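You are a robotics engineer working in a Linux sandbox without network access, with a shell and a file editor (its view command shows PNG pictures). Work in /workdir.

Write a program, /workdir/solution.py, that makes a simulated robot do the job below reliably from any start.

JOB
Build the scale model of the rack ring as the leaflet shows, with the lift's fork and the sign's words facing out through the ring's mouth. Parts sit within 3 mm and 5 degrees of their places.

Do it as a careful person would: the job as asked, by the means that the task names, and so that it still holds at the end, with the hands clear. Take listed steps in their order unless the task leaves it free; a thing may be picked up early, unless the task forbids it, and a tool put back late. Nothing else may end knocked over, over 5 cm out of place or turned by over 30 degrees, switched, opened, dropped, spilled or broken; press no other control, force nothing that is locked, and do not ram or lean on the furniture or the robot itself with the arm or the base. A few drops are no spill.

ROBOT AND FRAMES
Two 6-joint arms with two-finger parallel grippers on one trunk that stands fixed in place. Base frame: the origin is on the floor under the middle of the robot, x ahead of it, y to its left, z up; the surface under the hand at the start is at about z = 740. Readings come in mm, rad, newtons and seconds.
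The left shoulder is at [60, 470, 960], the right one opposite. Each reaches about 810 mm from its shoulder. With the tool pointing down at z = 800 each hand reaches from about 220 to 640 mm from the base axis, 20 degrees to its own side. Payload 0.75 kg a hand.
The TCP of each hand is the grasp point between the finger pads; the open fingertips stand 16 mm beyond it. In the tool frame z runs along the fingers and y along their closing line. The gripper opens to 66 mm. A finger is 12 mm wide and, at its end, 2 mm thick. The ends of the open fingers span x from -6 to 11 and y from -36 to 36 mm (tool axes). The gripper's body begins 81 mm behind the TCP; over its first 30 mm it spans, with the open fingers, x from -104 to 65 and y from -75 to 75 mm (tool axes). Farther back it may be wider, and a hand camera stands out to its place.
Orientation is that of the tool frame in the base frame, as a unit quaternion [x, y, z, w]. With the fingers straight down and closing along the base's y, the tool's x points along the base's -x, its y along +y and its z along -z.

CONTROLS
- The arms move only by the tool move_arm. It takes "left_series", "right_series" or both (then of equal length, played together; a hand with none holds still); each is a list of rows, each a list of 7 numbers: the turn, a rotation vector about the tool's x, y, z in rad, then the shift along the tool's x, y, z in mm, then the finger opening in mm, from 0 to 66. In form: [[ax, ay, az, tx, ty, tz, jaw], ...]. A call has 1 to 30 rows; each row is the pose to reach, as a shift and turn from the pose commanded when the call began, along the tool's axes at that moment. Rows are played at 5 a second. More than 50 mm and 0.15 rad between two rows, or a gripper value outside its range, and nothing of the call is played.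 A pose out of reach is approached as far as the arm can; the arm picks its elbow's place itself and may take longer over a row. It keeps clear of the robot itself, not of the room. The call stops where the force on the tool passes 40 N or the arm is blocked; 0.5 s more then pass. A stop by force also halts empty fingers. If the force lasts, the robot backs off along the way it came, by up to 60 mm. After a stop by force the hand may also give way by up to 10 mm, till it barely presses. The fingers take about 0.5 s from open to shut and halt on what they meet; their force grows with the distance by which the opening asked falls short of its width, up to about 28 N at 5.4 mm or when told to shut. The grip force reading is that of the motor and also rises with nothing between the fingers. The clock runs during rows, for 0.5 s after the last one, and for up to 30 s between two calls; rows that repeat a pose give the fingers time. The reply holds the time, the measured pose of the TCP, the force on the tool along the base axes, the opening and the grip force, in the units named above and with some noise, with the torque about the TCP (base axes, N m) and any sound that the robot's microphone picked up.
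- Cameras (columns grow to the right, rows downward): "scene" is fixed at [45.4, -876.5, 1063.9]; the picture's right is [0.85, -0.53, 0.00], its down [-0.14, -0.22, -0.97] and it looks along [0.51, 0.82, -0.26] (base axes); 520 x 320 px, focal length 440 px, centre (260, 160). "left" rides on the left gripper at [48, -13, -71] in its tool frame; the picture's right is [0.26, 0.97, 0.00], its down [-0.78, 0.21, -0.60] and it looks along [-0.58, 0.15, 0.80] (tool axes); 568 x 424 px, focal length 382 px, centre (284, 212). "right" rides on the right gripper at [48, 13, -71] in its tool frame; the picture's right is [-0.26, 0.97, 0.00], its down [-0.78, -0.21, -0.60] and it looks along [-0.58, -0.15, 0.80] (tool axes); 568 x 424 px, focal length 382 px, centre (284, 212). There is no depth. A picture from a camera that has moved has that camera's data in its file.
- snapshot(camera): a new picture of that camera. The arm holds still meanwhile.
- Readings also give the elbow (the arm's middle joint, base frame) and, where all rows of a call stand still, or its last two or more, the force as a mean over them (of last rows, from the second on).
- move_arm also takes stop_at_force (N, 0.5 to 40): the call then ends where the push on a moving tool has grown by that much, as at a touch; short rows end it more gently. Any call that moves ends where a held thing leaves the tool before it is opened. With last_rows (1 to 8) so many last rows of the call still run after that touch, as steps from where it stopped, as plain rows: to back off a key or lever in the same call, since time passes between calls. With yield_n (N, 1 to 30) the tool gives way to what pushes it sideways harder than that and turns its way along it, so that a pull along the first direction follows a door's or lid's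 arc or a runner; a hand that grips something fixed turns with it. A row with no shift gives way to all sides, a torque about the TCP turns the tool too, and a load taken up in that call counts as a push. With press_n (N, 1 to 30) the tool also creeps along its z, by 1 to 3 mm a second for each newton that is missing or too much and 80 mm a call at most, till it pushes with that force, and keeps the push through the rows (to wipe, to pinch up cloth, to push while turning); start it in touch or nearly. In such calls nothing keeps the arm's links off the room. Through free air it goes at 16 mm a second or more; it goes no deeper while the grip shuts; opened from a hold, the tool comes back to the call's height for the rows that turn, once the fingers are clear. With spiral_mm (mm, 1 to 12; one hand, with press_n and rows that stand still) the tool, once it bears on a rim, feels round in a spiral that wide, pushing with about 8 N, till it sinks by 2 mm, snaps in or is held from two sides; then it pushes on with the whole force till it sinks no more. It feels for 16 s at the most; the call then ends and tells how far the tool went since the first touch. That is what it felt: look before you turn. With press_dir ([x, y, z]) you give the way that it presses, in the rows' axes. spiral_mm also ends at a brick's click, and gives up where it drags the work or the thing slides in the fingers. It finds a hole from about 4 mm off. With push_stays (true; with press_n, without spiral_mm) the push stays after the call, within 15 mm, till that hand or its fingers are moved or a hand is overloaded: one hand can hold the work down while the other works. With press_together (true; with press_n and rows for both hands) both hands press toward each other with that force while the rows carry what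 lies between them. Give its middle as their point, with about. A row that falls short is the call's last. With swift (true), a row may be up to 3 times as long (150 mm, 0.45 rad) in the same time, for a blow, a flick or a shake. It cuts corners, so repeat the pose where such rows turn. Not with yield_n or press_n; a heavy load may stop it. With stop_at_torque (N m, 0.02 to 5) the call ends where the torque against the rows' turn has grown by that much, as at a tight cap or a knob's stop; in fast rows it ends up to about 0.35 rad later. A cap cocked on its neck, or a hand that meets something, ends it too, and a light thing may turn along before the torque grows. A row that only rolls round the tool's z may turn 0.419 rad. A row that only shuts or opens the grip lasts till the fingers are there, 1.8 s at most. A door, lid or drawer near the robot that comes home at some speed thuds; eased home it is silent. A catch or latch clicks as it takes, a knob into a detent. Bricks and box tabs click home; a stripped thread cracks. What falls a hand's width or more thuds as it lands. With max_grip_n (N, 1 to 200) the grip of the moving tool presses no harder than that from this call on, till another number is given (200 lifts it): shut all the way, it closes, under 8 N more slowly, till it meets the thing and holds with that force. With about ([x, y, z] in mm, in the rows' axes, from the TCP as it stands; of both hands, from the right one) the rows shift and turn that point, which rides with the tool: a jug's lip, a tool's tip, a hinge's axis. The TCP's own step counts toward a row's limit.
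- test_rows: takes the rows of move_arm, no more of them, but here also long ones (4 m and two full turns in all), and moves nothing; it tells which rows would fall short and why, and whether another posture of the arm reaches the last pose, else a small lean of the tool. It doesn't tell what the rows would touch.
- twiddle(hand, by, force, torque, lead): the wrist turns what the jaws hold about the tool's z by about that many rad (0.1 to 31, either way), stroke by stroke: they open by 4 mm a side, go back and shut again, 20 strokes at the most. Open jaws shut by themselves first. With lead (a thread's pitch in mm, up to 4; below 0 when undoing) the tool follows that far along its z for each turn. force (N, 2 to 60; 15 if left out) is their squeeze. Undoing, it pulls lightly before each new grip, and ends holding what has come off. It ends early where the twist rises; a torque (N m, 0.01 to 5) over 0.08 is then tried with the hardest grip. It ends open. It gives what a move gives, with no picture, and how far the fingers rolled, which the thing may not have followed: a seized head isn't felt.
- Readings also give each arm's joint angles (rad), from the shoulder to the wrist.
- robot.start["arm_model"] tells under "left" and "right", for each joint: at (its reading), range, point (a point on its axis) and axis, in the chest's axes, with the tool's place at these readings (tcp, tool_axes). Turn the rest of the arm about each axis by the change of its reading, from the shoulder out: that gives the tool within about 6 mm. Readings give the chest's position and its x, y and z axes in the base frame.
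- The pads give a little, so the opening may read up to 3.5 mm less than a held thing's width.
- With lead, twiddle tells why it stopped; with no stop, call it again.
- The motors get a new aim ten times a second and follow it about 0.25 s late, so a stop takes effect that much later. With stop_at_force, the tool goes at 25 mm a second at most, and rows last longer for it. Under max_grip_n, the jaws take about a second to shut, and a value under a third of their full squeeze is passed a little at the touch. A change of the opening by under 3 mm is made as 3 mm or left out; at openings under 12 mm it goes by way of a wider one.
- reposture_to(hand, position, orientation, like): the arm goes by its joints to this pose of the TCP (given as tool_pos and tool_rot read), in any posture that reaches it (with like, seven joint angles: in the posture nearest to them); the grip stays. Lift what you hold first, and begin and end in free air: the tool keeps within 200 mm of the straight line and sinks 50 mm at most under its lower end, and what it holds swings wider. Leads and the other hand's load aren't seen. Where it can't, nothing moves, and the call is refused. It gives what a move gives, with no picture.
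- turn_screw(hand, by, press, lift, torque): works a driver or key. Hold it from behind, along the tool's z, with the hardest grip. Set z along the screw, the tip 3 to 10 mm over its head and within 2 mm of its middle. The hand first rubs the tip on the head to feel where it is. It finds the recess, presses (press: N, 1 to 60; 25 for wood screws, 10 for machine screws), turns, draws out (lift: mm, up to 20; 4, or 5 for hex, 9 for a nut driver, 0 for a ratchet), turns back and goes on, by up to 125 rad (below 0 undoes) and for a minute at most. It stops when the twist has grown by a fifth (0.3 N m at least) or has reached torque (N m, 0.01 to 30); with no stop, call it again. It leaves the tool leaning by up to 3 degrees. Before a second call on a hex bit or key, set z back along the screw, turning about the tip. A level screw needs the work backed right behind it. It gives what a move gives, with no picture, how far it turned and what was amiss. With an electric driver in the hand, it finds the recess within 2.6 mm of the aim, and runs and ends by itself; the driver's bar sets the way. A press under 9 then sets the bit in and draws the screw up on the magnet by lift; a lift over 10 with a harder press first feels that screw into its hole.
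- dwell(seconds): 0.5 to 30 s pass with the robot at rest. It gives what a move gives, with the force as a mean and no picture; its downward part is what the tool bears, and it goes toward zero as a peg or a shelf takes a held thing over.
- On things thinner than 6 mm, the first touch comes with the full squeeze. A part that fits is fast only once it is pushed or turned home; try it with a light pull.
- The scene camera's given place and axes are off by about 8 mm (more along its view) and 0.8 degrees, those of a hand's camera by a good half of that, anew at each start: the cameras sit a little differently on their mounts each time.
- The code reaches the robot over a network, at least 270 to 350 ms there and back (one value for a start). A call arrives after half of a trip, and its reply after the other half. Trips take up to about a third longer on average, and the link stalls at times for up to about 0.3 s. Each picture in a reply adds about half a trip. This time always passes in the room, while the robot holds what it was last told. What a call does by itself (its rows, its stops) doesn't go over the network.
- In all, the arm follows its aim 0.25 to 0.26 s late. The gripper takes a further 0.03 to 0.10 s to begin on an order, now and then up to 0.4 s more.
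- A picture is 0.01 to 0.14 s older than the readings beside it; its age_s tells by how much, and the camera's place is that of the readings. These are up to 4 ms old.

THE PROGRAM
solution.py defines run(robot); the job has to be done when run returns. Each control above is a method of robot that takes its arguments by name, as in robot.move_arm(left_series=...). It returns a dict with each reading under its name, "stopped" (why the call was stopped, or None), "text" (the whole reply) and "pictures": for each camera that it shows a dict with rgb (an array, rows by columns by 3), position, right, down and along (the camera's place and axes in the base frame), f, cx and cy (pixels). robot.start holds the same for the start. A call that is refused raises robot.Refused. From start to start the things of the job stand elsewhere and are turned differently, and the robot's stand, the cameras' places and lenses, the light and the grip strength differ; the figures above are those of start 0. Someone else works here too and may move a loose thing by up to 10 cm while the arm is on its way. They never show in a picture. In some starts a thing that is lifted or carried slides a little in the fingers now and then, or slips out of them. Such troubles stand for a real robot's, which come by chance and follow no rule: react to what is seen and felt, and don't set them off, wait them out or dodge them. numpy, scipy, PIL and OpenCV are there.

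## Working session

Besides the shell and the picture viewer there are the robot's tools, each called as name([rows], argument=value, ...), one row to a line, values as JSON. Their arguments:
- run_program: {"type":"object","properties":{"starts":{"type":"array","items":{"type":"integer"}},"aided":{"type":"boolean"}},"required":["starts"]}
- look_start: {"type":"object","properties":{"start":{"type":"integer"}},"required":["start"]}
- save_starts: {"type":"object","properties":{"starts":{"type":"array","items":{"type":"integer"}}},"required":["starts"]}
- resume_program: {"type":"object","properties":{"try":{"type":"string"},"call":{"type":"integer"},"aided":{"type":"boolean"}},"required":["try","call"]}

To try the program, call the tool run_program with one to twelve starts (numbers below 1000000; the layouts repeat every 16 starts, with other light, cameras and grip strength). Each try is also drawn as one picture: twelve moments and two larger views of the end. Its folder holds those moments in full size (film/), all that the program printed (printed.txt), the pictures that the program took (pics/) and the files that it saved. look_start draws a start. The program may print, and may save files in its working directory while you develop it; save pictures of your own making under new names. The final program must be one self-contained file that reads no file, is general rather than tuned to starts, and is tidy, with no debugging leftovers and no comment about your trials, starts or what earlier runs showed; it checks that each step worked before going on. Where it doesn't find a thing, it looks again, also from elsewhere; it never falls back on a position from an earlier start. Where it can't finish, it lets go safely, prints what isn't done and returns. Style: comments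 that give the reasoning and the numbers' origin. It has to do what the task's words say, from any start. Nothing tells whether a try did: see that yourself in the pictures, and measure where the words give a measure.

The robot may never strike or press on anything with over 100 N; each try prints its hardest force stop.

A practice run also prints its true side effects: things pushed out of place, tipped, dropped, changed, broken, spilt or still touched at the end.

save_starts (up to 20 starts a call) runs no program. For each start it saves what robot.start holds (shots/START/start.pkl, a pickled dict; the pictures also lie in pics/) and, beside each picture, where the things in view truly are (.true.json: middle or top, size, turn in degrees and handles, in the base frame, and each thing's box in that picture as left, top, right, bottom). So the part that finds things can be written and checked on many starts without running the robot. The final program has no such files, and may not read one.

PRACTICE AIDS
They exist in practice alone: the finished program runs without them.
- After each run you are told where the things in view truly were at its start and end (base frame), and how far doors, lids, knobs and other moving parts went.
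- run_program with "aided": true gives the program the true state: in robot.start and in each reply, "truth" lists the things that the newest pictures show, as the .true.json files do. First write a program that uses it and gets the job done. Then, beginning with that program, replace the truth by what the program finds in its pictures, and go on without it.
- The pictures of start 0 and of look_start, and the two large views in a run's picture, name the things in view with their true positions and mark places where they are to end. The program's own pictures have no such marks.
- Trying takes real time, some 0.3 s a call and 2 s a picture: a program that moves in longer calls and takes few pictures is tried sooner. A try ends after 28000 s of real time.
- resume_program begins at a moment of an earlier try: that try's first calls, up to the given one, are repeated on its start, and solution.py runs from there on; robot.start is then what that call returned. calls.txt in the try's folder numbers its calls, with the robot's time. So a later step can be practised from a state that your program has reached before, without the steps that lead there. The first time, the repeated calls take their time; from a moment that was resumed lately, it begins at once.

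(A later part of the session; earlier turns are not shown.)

```bash
cd /workdir; cat src/j_look.py
```

```text
# ======================================================================================
# Looking: what the pictures tell about the arms and the things
# ======================================================================================

# Spreads for Vars: three turns (degrees) and three shifts (mm).
UNCALIBRATED = (4, 4, 4, 15, 15, 15)  # a camera, by the task's figures
CALIBRATED = (0.2, 0.2, 0.2, 0.9, 0.9, 0.9)  # a tool, by the scatter that the calibration leaves
MOUNTED = (0.6, 0.6, 0.6, 6, 6, 8)  # a camera on its hand, by the task's figures
REMOTE = (0.35, 0.35, 0.35, 1.6, 1.6, 1.6)  # one tool against the other
SURVEYED = (0.3, 0.3, 0.7, 2.5, 2.5, 0.9)  # the board, against a calibrated tool
RELEASED = (2, 2, 2, 1.5, 1.5, 2.5)  # a part that may or may not sit in its place
DRAGGED = (2, 2, 5, 4, 4, 2)  # a part that a finger may have caught
# A load, in the tool's axes. The fingers leave it free to slide and to swing about y; as they close it may also twist.
HELD = (0.5, 6, 0.8, 3, 0.4, 3)
GRIPPED = (2, 6, 2, 3, 0.7, 3)
SLIPPED = (2, 18, 2, 6, 0.7, 6)
TWISTED = (12, 4, 8, 2, 2, 2)  # taken askew, it turns toward square
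NEAR, WIDE = (5, 3, 2), (18, 11, 6, 3, 2)  # px that a fit reaches for edges, pass by pass
ATTEMPTS = [(None, NEAR), *itertools.product(range(3), (NEAR, WIDE))]
TABLE_AREA = (200, 850, -660, 660)  # all that the arms can reach


def standing(thing):
    """The spreads for a thing on a level top; the smaller it is, the less sure is its yaw."""
    return 0.3, 0.3, 900 / thing.shape.radius, 5, 5, 0.9


def released(part):
    return np.maximum(part.slop, RELEASED)


class View:
    """A hand camera's picture, with how both arms stood when it was taken."""

    def __init__(self, arms, arm, picture):
        self.arm, self.picture = arm, picture
        self.reads, self.widths = {a: a.read for a in arms}, {a: a.width for a in arms}

    def tool(self, arm):
        return arm.tool(self.reads[arm])

    def camera(self):
        return self.tool(self.arm) @ self.arm.mount

    def hand(self, arm, chain):
        """The shapes of a hand that can show in the picture, its tool being placed by this chain."""
        fingers = [(shape, chain + [Var(shift(Y * sign * self.widths[arm] / 2))]) for sign, shape in FINGERS.items()]
        return fingers if arm is self.arm else fingers + [(PALMS[arm.side], chain)]

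    def past_fingers(self):
        """The pixels that the camera's own fingers leave free."""
        free = np.ones(self.picture.size[::-1], np.uint8)
        for shape, chain in self.hand(self.arm, [Var(inv(self.arm.mount))]):
            for solid in shape.solids[:2]:
                corners = self.picture.project(carry(product(chain), solid.corners))
                cv2.fillConvexPoly(free, cv2.convexHull(corners.astype(np.int32)), 0)
        return cv2.erode(free, np.ones((7, 7))) > 0

    def shows(self, P, cameras, steepness, distance=1000):
        """Which points such a picture shows from each camera pose, seen at least so steeply from above."""
        rays, uv = P - cameras[..., None, :3, 3], self.picture.project(carry(inv(cameras), P))
        u, v = np.moveaxis(uv.clip(0, self.picture.size - 1).astype(int), -1, 0)
        near = norm(rays) < np.minimum(distance, -rays[..., 2] / np.sin(steepness))
        return self.picture.inside(uv) & self.past_fingers()[v, u] & near


class Scene:
    """The bench as chains of Vars; doubts gives the spreads of the things that a fit may move.

    The worker's present pose is taken as exact, so that things are found where that arm will meet them."""

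    def __init__(self, bench, doubts, worker=None):
        self.worker, self.tools, self.chains = worker, {}, {}
        self.holders = {arm.load: arm for arm in bench.arms if arm.load}
        for thing in bench.known():
            doubt = doubts.get(thing)
            if thing in self.holders:
                hold = self.holders[thing].hold
                self.chains[thing] = [Var(pose(hold[:3, :3], PINCH), doubt), Var(shift(-carry(inv(hold), PINCH)))]
            elif thing.base:
                self.chains[thing] = self.chains[thing.base] + [Var(thing.seat, doubt)]
                if thing in bench.filled.values():
                    self.chains[thing][-1].prior = inv(seat_of(thing.base.place)) @ seat_of(thing.place)
            else:
                self.chains[thing] = [Var(thing.T, doubt)]
                self.chains[thing][0].prior = flat(*thing.T[:2, 3], thing.floor, yaw_of(thing.T))

    def tool(self, view, arm):
        key = arm, view.reads[arm].tobytes()
        if key not in self.tools:
            exact = arm is self.worker and np.abs(view.reads[arm] - arm.read).max() < 0.002
            self.tools[key] = Var(view.tool(arm), None if exact else CALIBRATED if self.worker in (arm, None) else REMOTE)
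        return self.tools[key]

    def chain(self, thing, view):
        return ([self.tool(view, self.holders[thing])] if thing in self.holders else []) + self.chains[thing]

    def sights(self, views, things):
        """A Sight of each of the things in each view that shows any of it."""
        sights = []
        for view in views:
            camera = [self.tool(view, view.arm), Var(view.arm.mount)]
            hands = [(*part, 0.8) for arm in view.reads for part in view.hand(arm, [self.tool(view, arm)])]
            for thing in things:
                others = [(other.shape, self.chain(other, view), -0.3) for other in self.chains if other is not thing]
                sight = Sight(view.picture, camera, thing.shape, self.chain(thing, view), hands + others)
                sight.choose()
                sight.view, sight.thing = view, thing
                sights += [sight] * bool(sight.weight.sum() > 2)
        return sights

    def own_var(self, thing):
        return self.chains[thing][0 if thing in self.holders else -1]

    def keep(self):
        """Take the fitted poses as the true ones."""
        for thing, chain in self.chains.items():
            if thing in self.holders:
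                self.holders[thing].hold = product(chain)
                thing.T = self.holders[thing].tool() @ product(chain)
            else:
                thing.move_to(product(chain))


class Lookout(Bench):
    def look(self, arm):
        reply = self.robot.dwell(seconds=0.5)  # a resting arm still creeps a little, so both are read anew
        for either in self.arms:
            either.note(reply)
        return View(self.arms, arm, Picture(self.robot.snapshot(camera=arm.side)["pictures"][arm.side]))

    def look_from(self, arm, Q, cost=0):
        """A view from the cheapest of these postures, the way there counted in; in a list, which may be empty."""
        for q in Q[np.argsort(cost + np.abs(Q - arm.posture()).max(1))[:4]]:
            try:
                self.travel(arm, q, OPEN)
            except NoWay:
                continue
            return [self.look(arm)]
        return []

    def peek(self, arm, target, distance, steepness=(50, 90), earlier=()):
        """A view of a point, if possible from another side than these earlier ones."""
        Q = self.viewpoints(arm, np.asarray(target, float), distance, steepness)
        along = (forward(arm.side, Q) @ arm.mount)[:, :3, 2]
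        return self.look_from(arm, Q, 4 * np.max([along @ view.camera()[:3, 2] for view in earlier], 0, initial=0))

    def fitted(self, views, doubts, worker, rank, reaches):
        """A scene and its sights, fitted from the likeliest guess (rank None) or from a pose that a scan ranks high."""
        scene = Scene(self, doubts, worker)
        sights = scene.sights(views, doubts)
        for thing in doubts:
            if thing is not worker.load:
                jog(scene.own_var(thing), [s for s in sights if s.thing is thing and s.view.arm is worker], rank)
        for view in (view for view in views if view.arm is not worker):
            for camera in aim_search([s for s in sights if s.view is view], 0.02, 0.006, most=1):
                scene.tool(view, view.arm).T = camera @ inv(view.arm.mount)
        if worker.load in doubts and rank is not None:  # what stands still settles the cameras, which then tell the hold
            fit([s for s in sights if s.thing is not worker.load], reaches)
            jog(scene.own_var(worker.load), [s for s in sights if s.thing is worker.load], rank)
        fit(sights, reaches)
        return scene, sights

    def measure(self, views, doubts, worker):
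        """Refine the poses of these things. Returns those that the pictures speak against; then nothing is changed.

        Ever bolder fits are tried till one is good. A load is also fitted as if it had slipped, which must fit clearly better."""
        fits = []
        for slip in [{}] + [{worker.load: hold} for hold in (SLIPPED, TWISTED) if worker.load in doubts]:
            for late in range(bool(slip), len(ATTEMPTS)):
                scene, sights = self.fitted(views, doubts | slip, worker, *ATTEMPTS[late])
                due, share = np.reshape([support([s]) for s in sights], (-1, 2)).T
                own = {thing: due * [s.thing is thing for s in sights] for thing in doubts}
                shares = {thing: w @ share / (w.sum() + 1e-9) for thing, w in own.items() if w.sum() > 12 or len(doubts) == 1}
                good = min(shares.values(), default=1) > 0.68 and all(share[due > 30] > 0.55)  # a true fit finds 65 to 90 %
                amiss = [thing for thing in shares if shares[thing] < 0.5]
                fits.append(((share - 0.5) @ (due / (due + 30)) - 0.01 * late - 0.1 * bool(slip), good, amiss, scene))
                _, good, amiss, scene = max(fits, key=lambda result: result[0])
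                if good and late:
                    break
        if not amiss:
            scene.keep()
        return amiss

    # ---- Calibration: the readings are off by a constant angle in each joint, and the board shows by how much

    def find_board(self):
        for (x, y), arm in itertools.product(((450, 0), (350, 150), (350, -150), (550, 200), (550, -200)), self.arms):
            for view in self.peek(arm, (x, y, TABLE), (380, 460)):
                chart = Chart([view], TABLE_AREA, 5.0)
                for T, quarter in itertools.product(chart.candidates(self.board.shape, 1, TABLE, 2), (0, 2, 1, 3)):
                    self.board.T = T @ turn(Z * quarter * np.pi / 2)  # its square outline fits four ways
                    if self.take_bearing(view):
                        return
                self.board.T = None
        raise Trouble("the board wasn't found")

    def take_bearing(self, view):
        """Find the camera's pose over the board from the picture alone, and calibrate with it."""
        best = None
        camera = Var(view.camera(), UNCALIBRATED)
        fingers = [(*part, 1.5) for part in view.hand(view.arm, [camera, Var(inv(view.arm.mount))])]
        sight = Sight(view.picture, [camera], self.board.shape, [Var(self.board.T)], fingers)
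        for camera.T in aim_search([sight], 0.16, 0.1, blur=4.0):
            covariance = fit([sight], (14, 8, 4, 2))
            due, share = support([sight])
            if due > 100 and share > 0.6 and colour_match([sight], 0) > 0.6 and (best is None or share > best[0]):
                best = share, inv(self.board.T) @ camera.T, covariance
        if best:
            self.bearings.append((view, *best[1:]))
            self.fit_arms()
        view.picture.fields.clear()
        return best is not None

    def fit_mount(self, arm, views):
        """The camera's place on the hand, from the fingers' edges."""
        camera = Var(arm.given_mount, MOUNTED)
        sights = [Sight(view.picture, [camera], shape, chain) for view in views for shape, chain in view.hand(arm, [])]
        moves = shift(grid(within(18, 1.2), within(15, 1.2), within(24, 2)))
        camera.T = inv(moves[scan(sights[:4], moves, 4.0).argmax()]) @ camera.T
        covariance = fit(sights, (10, 6, 3, 2))
        arm.mount, self.mounts[arm] = camera.T, (camera.T, whitener(covariance, 0.1, 0.15))

    def fit_arms(self):
        """Least squares for the board's place and, per arm, its offsets, its tilt and its camera's mount."""
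        views, cameras, covariances = zip(*self.bearings)
        weights = np.array([whitener(covariance, 0.03, 0.2) for covariance in covariances])
        reads, cameras = np.array([view.reads[view.arm] for view in views]), np.array(cameras)

        def residuals(x):
            self.board.T, parts = flat(*x[:2], TABLE, x[2]), []
            for arm, values in zip(self.arms, x[3:].reshape(2, -1)):
                mount, weight = self.mounts[arm]
                arm.offset, arm.tilt, arm.mount = values[:6], values[6:8], nudged(mount, values[8:])
                own = np.array([view.arm is arm for view in views])
                if own.any():
                    misses = gap(self.board.T @ cameras[own], arm.tool(reads[own]) @ arm.mount)
                    parts.append((weights[own] @ misses[..., None]).ravel())
                parts += [values[:8] / DEG / [1, 0.7, 0.7, 3, 2, 3, 0.4, 0.4], weight @ values[8:]]
            return np.concatenate(parts)

        x = np.r_[self.board.T[:2, 3], yaw_of(self.board.T), *(np.r_[a.offset, a.tilt, np.zeros(6)] for a in self.arms)]
        for loss in ("linear", "soft_l1"):
            x = least_squares(residuals, x, x_scale="jac", loss=loss, f_scale=2, max_nfev=30).x
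        residuals(x)

    def calibrate(self):
        """Seven bearings per arm, from postures as unlike as possible, bring the tools to within about 1 mm."""
        self.bearings, self.mounts = [], {}
        for arm in self.arms:
            self.fit_mount(arm, [View(self.arms, arm, arm.lens)])
            arm.rest()
        self.park(self.arms[1])
        self.find_board()
        for arm in self.arms:
            self.park(self.other(arm))
            tried = [arm.posture()]
            for _ in range(14):
                Q = self.viewpoints(arm, self.board.T[:3, 3], (240, 360), (35, 90))
                novelty = norm((Q[:, None] - tried) * [2, 2, 2, 1, 1.5, 0.5]).min(1)
                for view in self.look_from(arm, Q, -4 * novelty):
                    tried.append(arm.posture())
                    self.take_bearing(view)
                views = [view for view, *_ in self.bearings if view.arm is arm]
                if len(views) == 7:
                    break
            if len(views) < 4:
                raise Trouble(f"the {arm.side} arm couldn't be calibrated")
            self.fit_mount(arm, views)
            self.fit_arms()
        return [view for view, *_ in self.bearings]

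    # ---- Finding things

    def rate(self, thing, T, views, reaches=NEAR):
        """Fit a standing thing from a guess. Returns how well the pictures bear it out (0 to 1), and its pose."""
        thing.T = T
        scene = Scene(self, {thing: standing(thing)})
        sights = sorted(scene.sights(views, [thing]), key=lambda s: -s.weight.sum())[:6]
        thing.T = None
        if not sights:
            return 0.0, T
        fit(sights, reaches)
        due, share = support(sights)
        return share * due / (due + 5) * min(1.0, 0.1 + 1.5 * colour_match(sights)), product(scene.chains[thing])

    def search(self, things, views, area=TABLE_AREA):
        """Look for these things, standing anywhere in the area. True fits rate 0.63 to 0.85, chance ones up to 0.6."""
        chart = Chart(views, area, 1.5)
        for thing in sorted(things, key=lambda thing: -thing.shape.radius):  # a small shape may fit a detail of a large one
            rated = [(0.0, None)]
            for T in chart.candidates(thing.outline, thing.turns, thing.floor, 14):
                middle = carry(T, thing.shape.centre)
                if all(other.shape.distance(carry(inv(other.T), middle)) > 6 for other in self.known()):
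                    rated.append(self.rate(thing, T, views))
                if rated[-1][0] > 0.74:
                    break
            score, T = max(rated, key=lambda result: result[0])
            if 0.45 < score < 0.63:  # worth a closer look
                arm = min(self.arms, key=lambda arm: (bool(arm.load), norm(SHOULDER[arm.side] - T[:3, 3])))
                views += self.peek(arm, carry(T, thing.shape.centre), (200, 320), (45, 80))
                score, T = self.rate(thing, T, views)
            thing.T = T if score > 0.58 else None

    def find_leaflet(self):
        """It only has to be kept clear of. Its outline is searched for behind the board, facing the robot."""
        leaflet, middle, views = self.things["leaflet"], flat(800, 0, TABLE, -90 * DEG), []
        moves = changes(grid([0], [0], within(30, 2), within(300, 15), within(160, 6), [0]))
        behind = carry(inv(middle @ moves) @ self.board.T, self.board.shape.corners[:4])[..., 1].max(1) < -105
        moves = moves[behind]
        for arm in self.arms[::-1] * 3:
            views += self.peek(arm, (760, self.board.T[1, 3] + 0.15 * SHOULDER[arm.side][1], 800), (360, 480), (25, 55))
            sights = [Sight(view.picture, [Var(view.camera())], leaflet.shape, [Var(middle)]) for view in views]
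            score, leaflet.T = max((self.rate(leaflet, middle @ moves[k], views, (10, 6, 3))
                                    for k in np.argsort(-scan(sights, moves, 4.0, -300))[:12]), key=lambda result: result[0])
            if score > 0.65 and len(views) > 1:
                break

    def find_in_holder(self, views):
        """The mast and the sign stand in their holder."""
        for name, y in (("mast", 0), ("sign", HOLDER_SIGN_AT)):
            thing = self.things[name]
            if thing.T is None and self.things["holder"].T is not None:
                thing.floor = TABLE + HOLDER_PLATE
                score, T = self.rate(thing, self.things["holder"].T @ shift(0, y, HOLDER_PLATE), views)
                thing.T = T if score > 0.4 else None

    def read_sign(self):
        """Look which face has the words, and turn the sign's pose round if need be. True if it was right."""
        sign = self.things["sign"]
        for arm in [arm for arm in self.arms if not arm.load] * 3:
            Q = self.viewpoints(arm, carry(sign.T, sign.shape.centre), (140, 280), (15, 55))
            square_on = np.abs((forward(arm.side, Q) @ arm.mount)[:, :3, 2] @ sign.T[:3, 1])
            for view in self.look_from(arm, Q[square_on > 0.45], -3 * square_on[square_on > 0.45]):
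                if self.measure([view], {sign: RELEASED if sign.base else np.minimum(RELEASED, standing(sign))}, arm):
                    continue
                for sight in Scene(self, {}).sights([view], [sign]):
                    M, picture = sight.relative(), view.picture
                    eye = inv(M)[:3, 3]
                    P = grid(within(32, 1), [1.5 * np.sign(eye[1])], np.arange(11, 23, 2))
                    uv = picture.project(carry(M, P))
                    at = tuple(np.rint(uv[sight.unhidden(eye, P, np.flatnonzero(picture.inside(uv)))]).astype(int).T[::-1])
                    if len(at[0]) > len(P) / 2:
                        # Over the letters brightness changes by 0.07 to 0.2 of itself per pixel, on the back by under 0.02.
                        change = np.median(np.hypot(*picture.gradients())[at][:, 0]) - picture.grain
                        right = (change > 0.04 * np.percentile(picture.rgb[at].mean(1), 85)) == (eye[1] < 0)
                        if not right:
                            sign.move_to(sign.T @ turn(Z * np.pi))
                        return right
        raise Trouble("the sign couldn't be read")

    def survey(self):
        views = self.calibrate()
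        self.find_leaflet()
        held = [self.things["mast"], self.things["sign"]]
        for count in (5, 3, 3, 3):
            self.sweep(views, TABLE_AREA, count)
            self.search([thing for thing in self.things.values() if thing.T is None and thing not in held], views)
            self.find_in_holder(views)
            if len(self.known()) == len(self.things):
                break
        else:
            raise Trouble("not found: " + ", ".join(name for name, thing in self.things.items() if thing.T is None))
        self.unseen, self.bearings = [], []
        # The table's edges aren't known, but it is there between the things that stand on it.
        self.table_top = ConvexHull(np.vstack([carry(thing.T, thing.dots)[:, :2] for thing in self.known()])).equations

    def sweep(self, views, area, count):
        """Add so many views per free arm, each aimed to cover the most of what has been seen the least."""
        cells = grid(np.arange(*area[:2], 30), np.arange(*area[2:], 30), [TABLE + 20])
        for arm in self.arms[::-1]:
            near = norm(cells[:, :2] - SHOULDER[arm.side][:2]) < 760
            if arm.load or not near.any():
                continue
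            self.park(self.other(arm))
            own = View(self.arms, arm, arm.lens)
            own.widths[arm] = OPEN
            for _ in range(count):
                seen = sum(view.shows(cells, view.camera(), 35 * DEG, 500) * (1 if view.arm is arm else 0.7) for view in views)
                Q = self.viewpoints(arm, self.rng.choice(cells, 4000), (290, 400), (45, 90), most=300)
                gain = own.shows(cells, forward(arm.side, Q) @ arm.mount, 35 * DEG, 500) @ (near * 0.35 ** seen)
                views += self.look_from(arm, Q, -8 * gain / (gain.max(initial=0) + 1e-9))


def whitener(covariance, degrees, mm):
    """The matrix that turns a pose's error into standard deviations, with a floor under the covariance."""
    return np.linalg.cholesky(np.linalg.inv(covariance + np.diag(np.repeat([degrees * DEG, mm], 3) ** 2))).T
```

run_program(starts=[64,65,66,67,68,69,70,71])

```text
start 64: the program ran to its end; ended at 1616 s after 871 calls; force stops 0; side effects: none; picture: runs/057_start64/film.png
truly, at the start (base frame, mm): model board middle [454.0, -16.0, 750.0], turned -177.0 degrees; red footed rack section middle [361.0, 467.0, 800.0], turned -127.0 degrees; rack section middle [359.0, 260.0, 794.0], turned -23.0 degrees; rack section middle [545.0, 402.0, 794.0], turned -11.0 degrees; rack section middle [508.0, 233.0, 794.0], turned -138.0 degrees; green footed rack section middle [610.0, -384.0, 800.0], turned 82.0 degrees; model pedestal middle [506.0, -443.0, 753.0], turned 34.0 degrees; model lift mast middle [507.0, -230.0, 788.0], turned -90.0 degrees; model lift fork middle [655.0, -236.0, 749.0], turned -9.0 degrees; model bin middle [373.0, -389.0, 748.0], turned 45.0 degrees; model tie beam middle [353.0,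 -275.0, 744.0], turned -161.0 degrees; model sign middle [569.0, -230.0, 760.0], turned -90.0 degrees; leaflet middle [732.0, 82.0, 873.0], turned -89.0 degrees
truly, at the end (base frame, mm): model board middle [454.0, -16.0, 750.0], turned -177.0 degrees; red footed rack section middle [538.0, 39.0, 812.0], turned -58.0 degrees; rack section middle [544.0, -61.0, 806.0], turned -117.0 degrees; rack section middle [459.0, -116.0, 806.0], turned -177.0 degrees; rack section middle [370.0, -71.0, 806.0], turned 123.0 degrees; green footed rack section middle [365.0, 29.0, 812.0], turned 63.0 degrees; model pedestal middle [454.0, -16.0, 765.0], turned 93.0 degrees; model lift mast middle [454.0, -14.0, 807.0], turned -87.0 degrees; model lift fork middle [453.0, 8.0, 809.0], turned -177.0 degrees; model bin middle [453.0, 23.0, 809.0], turned 3.0 degrees; model tie beam middle [451.0, 65.0, 864.0], turned 3.0 degrees; model sign middle [450.0, 65.0, 878.0], turned -177.0 degrees
The model is built.

start 65: the program ran to its end; ended at 1676 s after 1007 calls; force stops 0; side effects: none; picture: runs/057_start65/film.png
truly, at the start (base frame, mm): model board middle [483.0, -40.0, 750.0], turned -90.0 degrees; red footed rack section middle [459.0, 390.0, 800.0], turned 104.0 degrees; rack section middle [381.0, 197.0, 794.0], turned 159.0 degrees; rack section middle [523.0, 181.0, 794.0], turned -86.0 degrees; rack section middle [668.0, 302.0, 794.0], turned 103.0 degrees; green footed rack section middle [662.0, -394.0, 800.0], turned 167.0 degrees; model pedestal middle [476.0, -268.0, 753.0], turned 25.0 degrees; model lift mast middle [557.0, -280.0, 788.0], turned -90.0 degrees; model lift fork middle [381.0, -249.0, 749.0], turned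 141.0 degrees; model bin middle [670.0, -149.0, 748.0], turned 164.0 degrees; model tie beam middle [400.0, -421.0, 744.0], turned -34.0 degrees; model sign middle [619.0, -280.0, 760.0], turned -90.0 degrees
truly, at the end (base frame, mm): model board middle [483.0, -40.0, 750.0], turned -90.0 degrees; red footed rack section middle [433.0, 46.0, 812.0], turned 30.0 degrees; rack section middle [583.0, -40.0, 806.0], turned -90.0 degrees; rack section middle [532.0, -127.0, 806.0], turned -150.0 degrees; rack section middle [533.0, 46.0, 806.0], turned -31.0 degrees; green footed rack section middle [432.0, -127.0, 812.0], turned 149.0 degrees; model pedestal middle [483.0, -40.0, 765.0], turned 90.0 degrees; model lift fork middle [459.0, -40.0, 809.0], turned -90.0 degrees; model bin middle [445.0, -39.0, 809.0], turned 90.0 degrees; model tie beam middle [403.0, -40.0, 864.0], turned -90.0 degrees; model sign middle [403.0, -40.0, 878.0], turned -90.0 degrees
Trouble: the right arm was stopped: stopped in row 6 (right hand): the held thing left the tool; the commanded pose is now the measured one.
Trouble: the fingers didn't get round the plain rack section 1.
The model is built.

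start 66: the program ran to its end; ended at 1844 s after 970 calls; force stops 1, the hardest at 40 N; side effects: ring section4 broken; picture: runs/057_start66/film.png
truly, at the start (base frame, mm): model board middle [517.0, 51.0, 750.0], turned -96.0 degrees; red footed rack section middle [535.0, 527.0, 800.0], turned -122.0 degrees; rack section middle [371.0, 437.0, 794.0], turned 74.0 degrees; rack section middle [486.0, 306.0, 794.0], turned -61.0 degrees; rack section middle [664.0, 321.0, 794.0], turned -175.0 degrees; green footed rack section middle [646.0, -342.0, 800.0], turned 5.0 degrees; model pedestal middle [404.0, -461.0, 753.0], turned -64.0 degrees; model lift mast middle [557.0, -180.0, 788.0], turned -90.0 degrees; model lift fork middle [750.0, -246.0, 749.0], turned 121.0 degrees; model bin middle [500.0, -147.0, 748.0], turned 2.0 degrees; model tie beam middle [385.0, -315.0, 744.0], turned 89.0 degrees; model sign middle [619.0, -180.0, 760.0], turned -90.0 degrees
truly, at the end (base frame, mm): model board middle [521.0, 53.0, 750.0], turned -94.0 degrees; red footed rack section middle [478.0, 144.0, 812.0], turned 26.0 degrees; rack section middle [620.0, 46.0, 806.0], turned -95.0 degrees; rack section middle [564.0, -37.0, 806.0], turned -153.0 degrees; rack section middle [577.0, 136.0, 806.0], turned -35.0 degrees; green footed rack section middle [11754.0, -10045.0, -59940.0], turned 144.0 degrees; model lift mast middle [519.0, 54.0, 807.0], turned -94.0 degrees; model lift fork middle [497.0, 56.0, 809.0], turned -94.0 degrees; model bin middle [482.0, 58.0, 809.0], turned 86.0 degrees; model tie beam middle [385.0, -315.0, 744.0], turned 89.0 degrees
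Trouble: the left arm was stopped: stopped in row 6 (left hand): the held thing left the tool; the commanded pose is now the measured one.
Trouble: the right arm was stopped: stopped in row 1 (right hand): the force on the tool passed its limit at 40 N (the readings are from after the stop); the commanded pose is now the measured one.
Trouble: not as expected: green-footed rack section.
Trouble: the green-footed rack section isn't where it was.
Gave up: the green-footed rack section wasn't found. Not done: green, tie beam, sign.

start 67: the program ran to its end; ended at 1913 s after 991 calls; force stops 0; side effects: none; picture: runs/057_start67/film.png
truly, at the start (base frame, mm): model board middle [434.0, 97.0, 750.0], turned -92.0 degrees; red footed rack section middle [427.0, 435.0, 800.0], turned 72.0 degrees; rack section middle [289.0, 332.0, 794.0], turned -95.0 degrees; rack section middle [300.0, 523.0, 794.0], turned 90.0 degrees; rack section middle [565.0, 383.0, 794.0], turned -26.0 degrees; green footed rack section middle [572.0, -316.0, 800.0], turned -76.0 degrees; model pedestal middle [296.0, -383.0, 753.0], turned -138.0 degrees; model lift mast middle [457.0, -130.0, 788.0], turned -90.0 degrees; model lift fork middle [401.0, -241.0, 749.0], turned 30.0 degrees; model bin middle [584.0, -183.0, 748.0], turned -95.0 degrees; model tie beam middle [298.0, -249.0, 744.0], turned 67.0 degrees; model sign middle [519.0, -130.0, 760.0], turned -90.0 degrees
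truly, at the end (base frame, mm): model board middle [434.0, 97.0, 750.0], turned -92.0 degrees; red footed rack section middle [387.0, 185.0, 812.0], turned 28.0 degrees; rack section middle [481.0, 9.0, 806.0], turned -152.0 degrees; rack section middle [487.0, 182.0, 806.0], turned -32.0 degrees; rack section middle [534.0, 93.0, 806.0], turned -92.0 degrees; green footed rack section middle [382.0, 12.0, 812.0], turned 148.0 degrees; model lift mast middle [433.0, 97.0, 807.0], turned -91.0 degrees; model lift fork middle [410.0, 97.0, 809.0], turned -91.0 degrees; model bin middle [396.0, 98.0, 809.0], turned -92.0 degrees; model tie beam middle [354.0, 101.0, 864.0], turned -92.0 degrees; model sign middle [354.0, 101.0, 878.0], turned -92.0 degrees
The plain rack section 1 isn't in its place.
Trouble: the plain rack section 1 isn't where it was.
The model is built.

start 68: the program ran to its end; ended at 1629 s after 858 calls; force stops 0; side effects: none; picture: runs/057_start68/film.png
truly, at the start (base frame, mm): model board middle [432.0, -91.0, 750.0], turned -84.0 degrees; red footed rack section middle [574.0, 293.0, 800.0], turned -20.0 degrees; rack section middle [291.0, 316.0, 794.0], turned 28.0 degrees; rack section middle [408.0, 160.0, 794.0], turned -95.0 degrees; rack section middle [561.0, 129.0, 794.0], turned -20.0 degrees; green footed rack section middle [574.0, -486.0, 800.0], turned -31.0 degrees; model pedestal middle [272.0, -333.0, 753.0], turned 11.0 degrees; model lift mast middle [457.0, -330.0, 788.0], turned -90.0 degrees; model lift fork middle [580.0, -370.0, 749.0], turned 43.0 degrees; model bin middle [302.0, -402.0, 748.0], turned -11.0 degrees; model tie beam middle [454.0, -522.0, 744.0], turned -70.0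 degrees; model sign middle [519.0, -330.0, 760.0], turned -90.0 degrees
truly, at the end (base frame, mm): model board middle [433.0, -91.0, 750.0], turned -84.0 degrees; red footed rack section middle [373.0, -10.0, 812.0], turned 35.0 degrees; rack section middle [474.0, 0.0, 806.0], turned -24.0 degrees; rack section middle [491.0, -172.0, 806.0], turned -144.0 degrees; rack section middle [532.0, -81.0, 806.0], turned -84.0 degrees; green footed rack section middle [392.0, -182.0, 812.0], turned 156.0 degrees; model pedestal middle [433.0, -91.0, 765.0], turned 96.0 degrees; model lift mast middle [431.0, -91.0, 807.0], turned -84.0 degrees; model lift fork middle [409.0, -93.0, 809.0], turned -84.0 degrees; model bin middle [395.0, -95.0, 809.0], turned 96.0 degrees; model tie beam middle [352.0, -99.0, 864.0], turned -83.0 degrees; model sign middle [352.0, -98.0, 878.0], turned -83.0 degrees
Trouble: not as expected: plain rack section 3.
Trouble: the plain rack section 3 isn't where it was.
The model is built.

start 69: the program ran to its end; ended at 1482 s after 814 calls; force stops 0; side effects: none; picture: runs/057_start69/film.png
truly, at the start (base frame, mm): model board middle [380.0, -64.0, 750.0], turned -9.0 degrees; red footed rack section middle [434.0, 270.0, 800.0], turned 145.0 degrees; rack section middle [279.0, 293.0, 794.0], turned 147.0 degrees; rack section middle [392.0, 161.0, 794.0], turned -174.0 degrees; rack section middle [642.0, 150.0, 794.0], turned 93.0 degrees; green footed rack section middle [541.0, -521.0, 800.0], turned 126.0 degrees; model pedestal middle [327.0, -291.0, 753.0], turned -150.0 degrees; model lift mast middle [457.0, -280.0, 788.0], turned -90.0 degrees; model lift fork middle [284.0, -369.0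, 749.0], turned -136.0 degrees; model bin middle [251.0, -296.0, 748.0], turned -179.0 degrees; model tie beam middle [330.0, -567.0, 744.0], turned 11.0 degrees; model sign middle [519.0, -280.0, 760.0], turned -90.0 degrees; leaflet middle [723.0, -164.0, 873.0], turned -93.0 degrees
truly, at the end (base frame, mm): model board middle [380.0, -64.0, 750.0], turned -9.0 degrees; red footed rack section middle [287.0, -100.0, 812.0], turned 112.0 degrees; rack section middle [396.0, 35.0, 806.0], turned -8.0 degrees; rack section middle [474.0, -28.0, 806.0], turned -69.0 degrees; rack section middle [302.0, -1.0, 806.0], turned 50.0 degrees; green footed rack section middle [458.0, -126.0, 812.0], turned -128.0 degrees; model pedestal middle [380.0, -64.0, 765.0], turned -99.0 degrees; model lift mast middle [380.0, -66.0, 807.0], turned -99.0 degrees; model lift fork middle [377.0, -88.0, 809.0], turned -9.0 degrees; model bin middle [375.0, -103.0, 809.0], turned 171.0 degrees; model tie beam middle [369.0, -143.0, 864.0], turned -9.0 degrees; model sign middle [370.0, -142.0, 878.0], turned -9.0 degrees
The model is built.

start 70: the program ran to its end; ended at 1445 s after 806 calls; force stops 0; side effects: none; picture: runs/057_start70/film.png
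truly, at the start (base frame, mm): model board middle [416.0, 24.0, 750.0], turned -94.0 degrees; red footed rack section middle [365.0, 425.0, 800.0], turned -22.0 degrees; rack section middle [275.0, 298.0, 794.0], turned 146.0 degrees; rack section middle [412.0, 287.0, 794.0], turned 90.0 degrees; rack section middle [559.0, 307.0, 794.0], turned 8.0 degrees; green footed rack section middle [600.0, -355.0, 800.0], turned 149.0 degrees; model pedestal middle [354.0, -180.0, 753.0], turned -91.0 degrees; model lift mast middle [457.0, -230.0, 788.0], turned -90.0 degrees; model lift fork middle [328.0, -447.0, 749.0], turned 146.0 degrees; model bin middle [580.0, -157.0, 748.0], turned 84.0 degrees; model tie beam middle [430.0, -383.0, 744.0], turned 116.0 degrees; model sign middle [519.0, -230.0, 760.0], turned -90.0 degrees
truly, at the end (base frame, mm): model board middle [416.0, 24.0, 750.0], turned -94.0 degrees; red footed rack section middle [371.0, 113.0, 812.0], turned 26.0 degrees; rack section middle [516.0, 18.0, 806.0], turned -95.0 degrees; rack section middle [472.0, 107.0, 806.0], turned -34.0 degrees; rack section middle [460.0, -66.0, 806.0], turned -153.0 degrees; green footed rack section middle [360.0, -60.0, 812.0], turned 145.0 degrees; model pedestal middle [415.0, 24.0, 765.0], turned -94.0 degrees; model lift mast middle [414.0, 24.0, 807.0], turned -94.0 degrees; model lift fork middle [392.0, 25.0, 809.0], turned -94.0 degrees; model bin middle [378.0, 26.0, 809.0], turned 86.0 degrees; model tie beam middle [336.0, 29.0, 864.0], turned 87.0 degrees; model sign middle [337.0, 30.0, 878.0], turned -93.0 degrees
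The model is built.

start 71: the program ran to its end; ended at 1827 s after 1002 calls; force stops 0; side effects: none; picture: runs/057_start71/film.png
truly, at the start (base frame, mm): model board middle [544.0, 36.0, 750.0], turned -91.0 degrees; red footed rack section middle [401.0, 559.0, 800.0], turned 94.0 degrees; rack section middle [419.0, 308.0, 794.0], turned 144.0 degrees; rack section middle [591.0, 279.0, 794.0], turned 160.0 degrees; rack section middle [590.0, 439.0, 794.0], turned -119.0 degrees; green footed rack section middle [680.0, -369.0, 800.0], turned 104.0 degrees; model pedestal middle [578.0, -309.0, 753.0], turned -11.0 degrees; model lift mast middle [557.0, -180.0, 788.0], turned -90.0 degrees; model lift fork middle [373.0, -236.0, 749.0], turned 162.0 degrees; model bin middle [391.0, -344.0, 748.0], turned -162.0 degrees; model tie beam middle [485.0, -415.0, 744.0], turned 121.0 degrees; model sign middle [619.0, -180.0, 760.0], turned -90.0 degrees
truly, at the end (base frame, mm): model board middle [544.0, 36.0, 750.0], turned -91.0 degrees; red footed rack section middle [496.0, 124.0, 812.0], turned 29.0 degrees; rack section middle [644.0, 34.0, 806.0], turned -91.0 degrees; rack section middle [596.0, 122.0, 806.0], turned -31.0 degrees; rack section middle [592.0, -52.0, 806.0], turned -150.0 degrees; green footed rack section middle [492.0, -50.0, 812.0], turned 148.0 degrees; model pedestal middle [544.0, 37.0, 765.0], turned 0.0 degrees; model lift mast middle [542.0, 37.0, 807.0], turned -90.0 degrees; model lift fork middle [520.0, 37.0, 809.0], turned -90.0 degrees; model bin middle [506.0, 37.0, 809.0], turned -91.0 degrees; model tie beam middle [465.0, 39.0, 864.0], turned 89.0 degrees; model sign middle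 [465.0, 38.0, 878.0], turned -91.0 degrees
Trouble: the fingers didn't get round the green-footed rack section.
The model is built.
```

```bash
cd /workdir; grep -nE "ADVANCE|PICK|SITS|PRINT|AMISS|lowered|HEARD|STOPPED|END|SET DOWN|READ SIGN|False" runs/057_start66/log.txt | cut -c1-200 | tail -48
```

```text
390:[467 885s] SET DOWN plain rack section 1 [420.  60. 752.]
397:[474 900s]   lowered to 0.8483609466100006
401:[478 906s] ======== ADVANCE right
402:[478 906s] PICK plain rack section 1 right cost 1.5 lean 38 at [421.8   60.51 752.47] spot None
455:[540 1006s]   lowered to 0.35341490247139973
460:[548 1016s] SITS plain rack section 1 True [ 0.07 -0.15 -0.47 -0.3   0.39  0.43]
461:[548 1016s] ======== ADVANCE back
462:[548 1016s] PICK plain rack section 2 left cost 5.1 lean 60 at [375.02 436.76 739.95] spot None
476:[562 1043s] STOPPED move_arm clock: 1043.2
493:[563 1044s] PRINT Trouble: the left arm was stopped: stopped in row 6 (left hand): the held thing left the tool; the commanded pose is now the measured one.
497:[570 1057s] ======== ADVANCE back
498:[570 1057s] PICK plain rack section 2 left cost 10.3 lean 0 at [378.62 357.72 739.93] spot [460. 280. 740.]
514:[586 1085s] SET DOWN plain rack section 2 [460. 380. 740.]
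521:[593 1098s]   lowered to 0.23842208599580772
525:[597 1105s] ======== ADVANCE back
526:[597 1105s] PICK plain rack section 2 left cost 5.2 lean 60 at [458.66 379.42 740.06] spot None
569:[650 1208s]   lowered to 1.2425366094055335
574:[658 1218s] SITS plain rack section 2 True [-0.13  0.12  0.18  0.11  0.53  0.11]
575:[658 1218s] ======== ADVANCE left
576:[658 1218s] PICK plain rack section 3 left cost 7.0 lean 23 at [668.11 320.45 740.4 ] spot [400. 280. 740.]
594:[677 1259s] SET DOWN plain rack section 3 [440. 320. 740.]
601:[684 1273s]   lowered to 0.3053610048347082
605:[688 1279s] ======== ADVANCE left
606:[688 1279s] PICK plain rack section 3 left cost 1.3 lean 30 at [440.17 318.95 740.17] spot None
648:[740 1365s]   lowered to 0.4583876810426091
653:[748 1375s] SITS plain rack section 3 True [ 0.1   0.37  0.17 -0.15  0.61  0.5 ]
654:[748 1375s] ======== ADVANCE red
655:[748 1375s] PICK red-footed rack section left cost 1.1 lean 15 at [539.07 525.77 739.49] spot None
699:[803 1473s]   lowered to 0.41919664803197065
704:[811 1482s] SITS red-footed rack section True [-0.04  0.16 -0.22 -0.18  0.16  0.36]
705:[811 1482s] ======== ADVANCE green
706:[811 1482s] PICK green-footed rack section right cost 3.4 lean 30 at [ 440.05 -198.65  740.3 ] spot None
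747:[864 1582s] STOPPED move_arm clock: 1582.1
765:[866 1585s] PRINT Trouble: the right arm was stopped: stopped in row 1 (right hand): the force on the tool passed its limit at 40 N (the readings are from after the stop); the commanded pose is no
766:[866 1585s] ======== ADVANCE green
769:[869 1589s] m108 AMISS ['green-footed rack section'] board 95/0.19 [0. 0. 0. 0. 0. 0.] | green-fo 129/0.08 [0. 0. 0. 0. 0. 0.]
770:[869 1589s] PRINT Trouble: not as expected: green-footed rack section.
771:[869 1589s] ======== ADVANCE green
772:[869 1589s] SET DOWN green-footed rack section [440.  20. 752.]
775:[873 1610s] m109 AMISS ['green-footed rack section'] board 120/0.20 [0. 0. 0. 0. 0. 0.] | green-fo 129/0.08 [0. 0. 0. 0. 0. 0.]
782:[879 1628s]   lowered to -4.469845431391491
784:[882 1631s] m110 AMISS ['green-footed rack section'] green-fo 215/0.08 [0. 0. 0. 0. 0. 0.]
786:[883 1635s] ======== ADVANCE green
787:[883 1635s] PICK green-footed rack section left cost 1.1 lean 38 at [440.38  20.5  752.  ] spot None
790:[887 1650s] m111 AMISS ['green-footed rack section'] green-fo 169/0.10 [0. 0. 0. 0. 0. 0.]
792:[888 1654s] PRINT Trouble: the green-footed rack section isn't where it was.
825:[969 1828s] PRINT Gave up: the green-footed rack section wasn't found. Not done: green, tie beam, sign.
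827:[970 1844s] END real 2593 s 209 pictures
```

View /workdir/runs/057_start66/film.png

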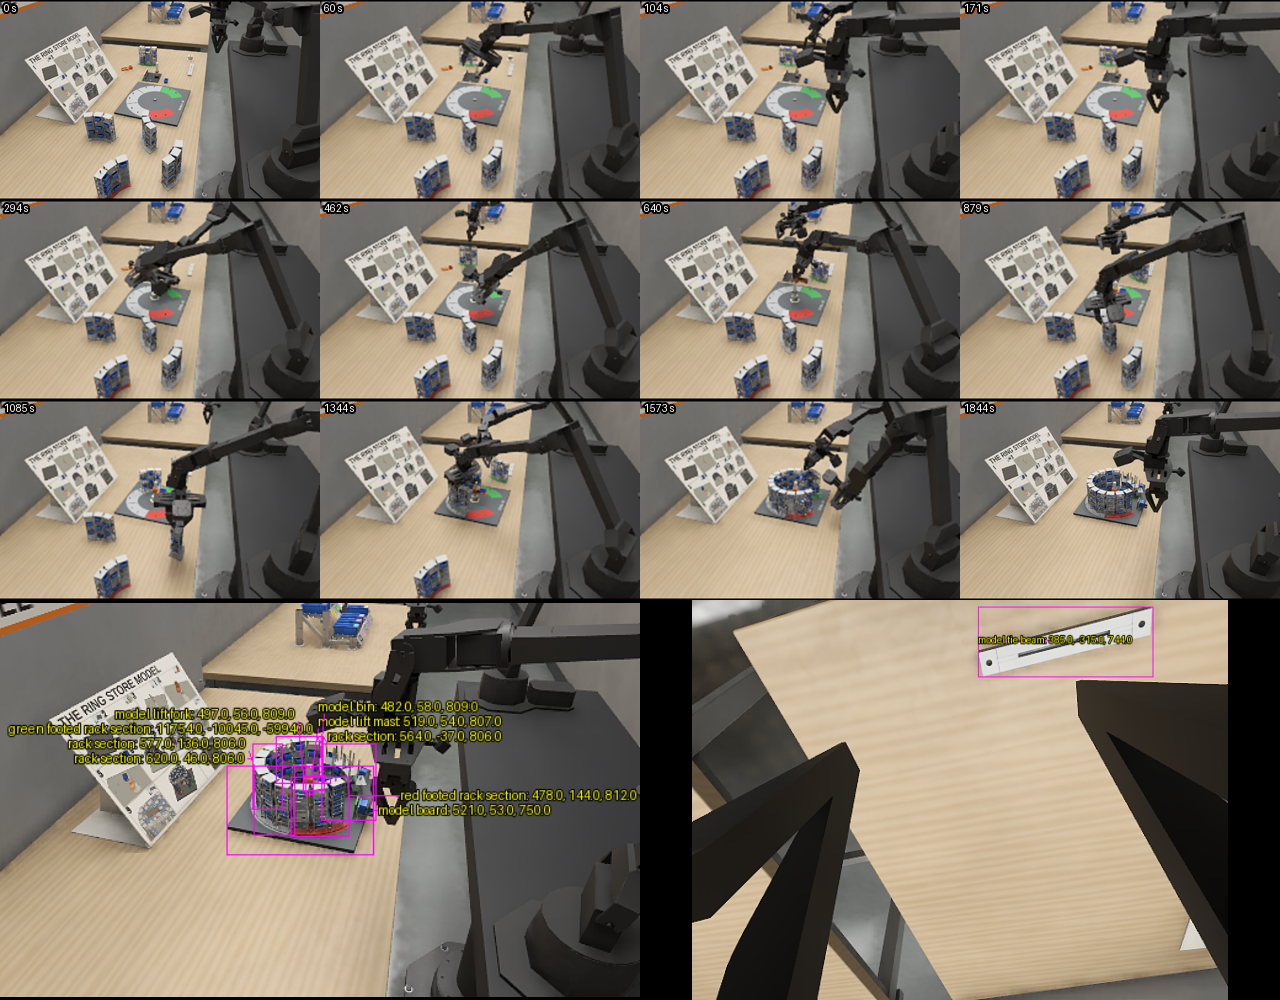

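```bash
cd /workdir; sed -n 706,768p runs/057_start66/log.txt | cut -c1-220
```

```text
[811 1482s] PICK green-footed rack section right cost 3.4 lean 30 at [ 440.05 -198.65  740.3 ] spot None
[813 1493s]   travel right to [ 443.25 -192.92  892.24] miss [-0.2   0.11  0.21  0.17 -1.11 -0.44] width 43.8
[815 1495s] m101  green-fo 238/0.85 [ 0.11  0.01  0.13  0.36 -0.3  -0.34]
[816 1497s]   glide miss [-0.44  0.26 -0.25  1.25 -1.05 -2.44]
[818 1499s] m102  green-fo 238/0.81 242/0.81 [-0.04 -0.05  0.06  0.41 -0.25 -0.2 ]
[819 1501s]   glide miss [-0.02  0.19  0.32  1.72  0.03 -2.58]
[820 1502s]   glide miss [ 0.06 -0.12  0.08  1.8   0.43  0.71]
[821 1504s]    slide [-0. -0. -2.] -> [ 0.31  0.11 -0.51] F [5.1, 3.3, 0.7] z 864.3
[821 1504s]   poised [-0.16  0.26 -0.02 -2.03 -0.9  10.17]
[822 1505s]     creep [-1.96 -0.44  0.  ] -> [-2.96 -1.46 -4.25] F [6.8, 4.8, -1.1] [ 0.21 -0.12 -0.13  0.7   1.05  5.97]
[823 1506s]     creep [ 0.28  0.48 -5.08] -> [ 0.86  0.83 -0.85] F [4.2, 2.3, -0.1] [-0.04  0.18 -0.31 -0.06  0.04  5.07]
[824 1507s]     creep [ 0.56 -1.6  -5.84] -> [ 1.42  0.88 -1.3 ] F [2.4, 1.0, 1.2] [-0.46  0.66 -0.27 -1.38 -1.11  3.7 ]
[825 1508s]     creep [-0.76 -0.88  1.36] -> [-1.84 -0.86 -1.97] F [4.3, 3.3, 1.2] [-0.21  0.4  -0.27  0.33  0.07  1.77]
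[826 1509s]     creep [ 1.8  -2.56 -6.  ] -> [ 0.55  0.02 -1.95] F [1.8, 1.7, 1.4] [-0.54  0.7   0.02 -0.25 -0.04 -0.22]
[826 1509s]   home_in depth 0 True creeps 5 off [-0.54  0.7   0.02 -0.25 -0.04 -0.22]
[827 1512s]   grip [30.4 24.4 18.4  0.   0. ] width 23.1 force 32.4 moved [-0.07  0.13  0.13  0.85 -0.23  1.05]
[828 1514s]   glide miss [-0.11  0.35  0.45 -0.02 -0.27 -3.79]
[830 1515s] m103  green-fo 145/0.84 [-0.2   0.12  0.09 -0.03 -0.38  0.21]
[830 1515s] INSERT green-footed rack section green
[831 1523s]   travel left to [ 329.34  398.21 1013.37] miss [-0.1  -0.35 -0.23 -0.66 -1.29  3.37] width 36.8
[833 1532s]   travel right to [470.18 -66.27 904.03] miss [ 0.32  0.23  0.01  0.9   0.23 -2.82] width 23.1
[835 1533s] m104  board 92/0.87 [ 0.16 -0.21 -0.13 -0.33  0.16  0.12] | green-fo 145/0.81 [-0.    0.02 -0.05 -0.11  0.    0.14]
[836 1540s]   travel left to [315.3   70.71 819.96] miss [ 0.17  0.02  0.12 -0.62  2.65 -0.82] width 65.5
[842 1545s] m105  board 156/0.79 94/0.86 [ 0.21  0.14  0.1  -0.13  0.26  0.35] | green-fo 142/0.70 146/0.81 [-0.05 -0.03 -0.04  0.07 -0.05 -0.1 ]
[843 1551s]   glide miss [-0.    0.13  0.38 -0.46  0.12  0.29]
[844 1553s]   glide miss [ 0.06  0.49  0.04 -1.92 -0.22 -0.86]
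[848 1556s] m106  board 123/0.84 106/0.86 [-0.17 -0.    0.05  0.18  0.08  0.14] | green-fo 112/0.72 145/0.76 [ 0.02 -0.15 -0.07  0.32  0.02  0.12]
[849 1562s]   glide miss [-0.27  0.33  0.06 -0.32 -1.55 -3.72]
[850 1564s]   glide miss [ 0.08  0.14 -0.    1.24 -1.15  1.77]
[851 1565s]    slide [-0. -0. -2.] -> [-0.46  0.14 -2.59] F [2.0, 1.6, 1.4] z 768.4
[851 1565s]   poised [ 0.05 -0.25  0.2  -0.78  0.55  9.31]
[855 1568s] m107  board 126/0.83 104/0.86 [ 0.06  0.08  0.    0.04 -0.29 -0.32] | green-fo 111/0.70 145/0.77 [-0.06  0.09 -0.01 -0.18 -0.04 -0.15]
[856 1573s]     creep [ 3.48 -2.6  -1.48] -> [-0.43  0.64 -3.04] F [-2.7, -2.9, 0.7] [ 0.25 -0.15  0.16  0.29  0.74  4.99]
[857 1574s]     creep [-1.64  7.64  3.  ] -> [ 1.32  1.95 -1.39] F [-5.6, -9.0, -1.2] [ 0.58 -0.   -0.39  0.23 -1.21  3.62]
[858 1575s]     creep [-1.36 -2.08  2.8 ] -> [-0.12  0.29  0.19] F [1.7, 1.3, -0.4] [ 0.56 -0.01 -0.38  0.51 -1.43  3.81]
[859 1576s]     creep [ 3.88 -4.8   0.44] -> [-0.72 -0.61 -3.07] F [3.8, 6.9, 0.1] [0.93 0.   0.13 0.57 0.5  0.85]
[860 1578s]     creep [ 0.6  -0.16 -1.36] -> [ 0.23  0.37 -0.19] F [3.7, 5.1, -1.0] [ 0.83 -0.01  0.22  0.61 -0.09  0.64]
[861 1579s]     creep [-0.92  4.96 -7.2 ] -> [ 0.09  0.17 -2.41] F [-5.7, -6.9, -1.2] [ 0.94 -0.03  0.25  0.66 -0.05 -1.73]
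[862 1580s]     creep [-0.4   0.72 -1.2 ] -> [ 0.13  0.26 -0.27] F [-4.1, -7.1, -0.1] [ 0.87 -0.04  0.18  0.75 -0.5  -2.02]
[862 1580s]   home_in depth 2.5 True creeps 7 off [ 0.87 -0.04  0.18  0.75 -0.5  -2.02]
[863 1581s]    slide [ 0.14 -0.37 -4.98] -> [ 0.41  0.2  -1.4 ] F [-1.2, -1.3, 2.4] z 755.1
[864 1582s] STOPPED move_arm clock: 1582.1
left_tool_pos: [315.8, 70.1, 819.1]
left_tool_rot: [0.214, 0.885, -0.368, 0.192]
left_contact_force: [-0.3, -0.4, -1.0]
left_ft_torque: [-0.07, 0.02, 0.0]
left_width: 65.5
left_finger_force: 0.0
left_joint angles: [0.859, 0.435, 0.0, 2.166, 2.182, 0.429, -1.696]
left_elbow: [177.9, 333.9, 1207.0]
right_tool_pos: [480.3, -44.7, 868.8]
right_tool_rot: [0.956, -0.134, 0.256, 0.048]
right_contact_force: [-1.3, -1.1, 0.0]
right_ft_torque: [0.02, -0.02, 0.02]
right_width: 20.6
right_finger_force: 32.9
right_joint angles: [0.953, 0.874, 0.0, 0.915, -0.536, 1.236, -1.763]
right_elbow: [2
[866 1585s]   glide miss [-0.06  0.37 -0.07 -1.48 -1.25 -0.33]
[866 1585s] PRINT Trouble: the right arm was stopped: stopped in row 1 (right hand): the force on the tool passed its limit at 40 N (the readings are from after the stop); the commanded pose is now the measured one.
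[866 1585s] ======== ADVANCE green
[866 1585s] INSERT green-footed rack section green
[867 1587s]   travel right to [467.88 -67.46 908.08] miss [ 0.06  0.09  0.11 -1.31 -0.35  1.51] width 20.6
```

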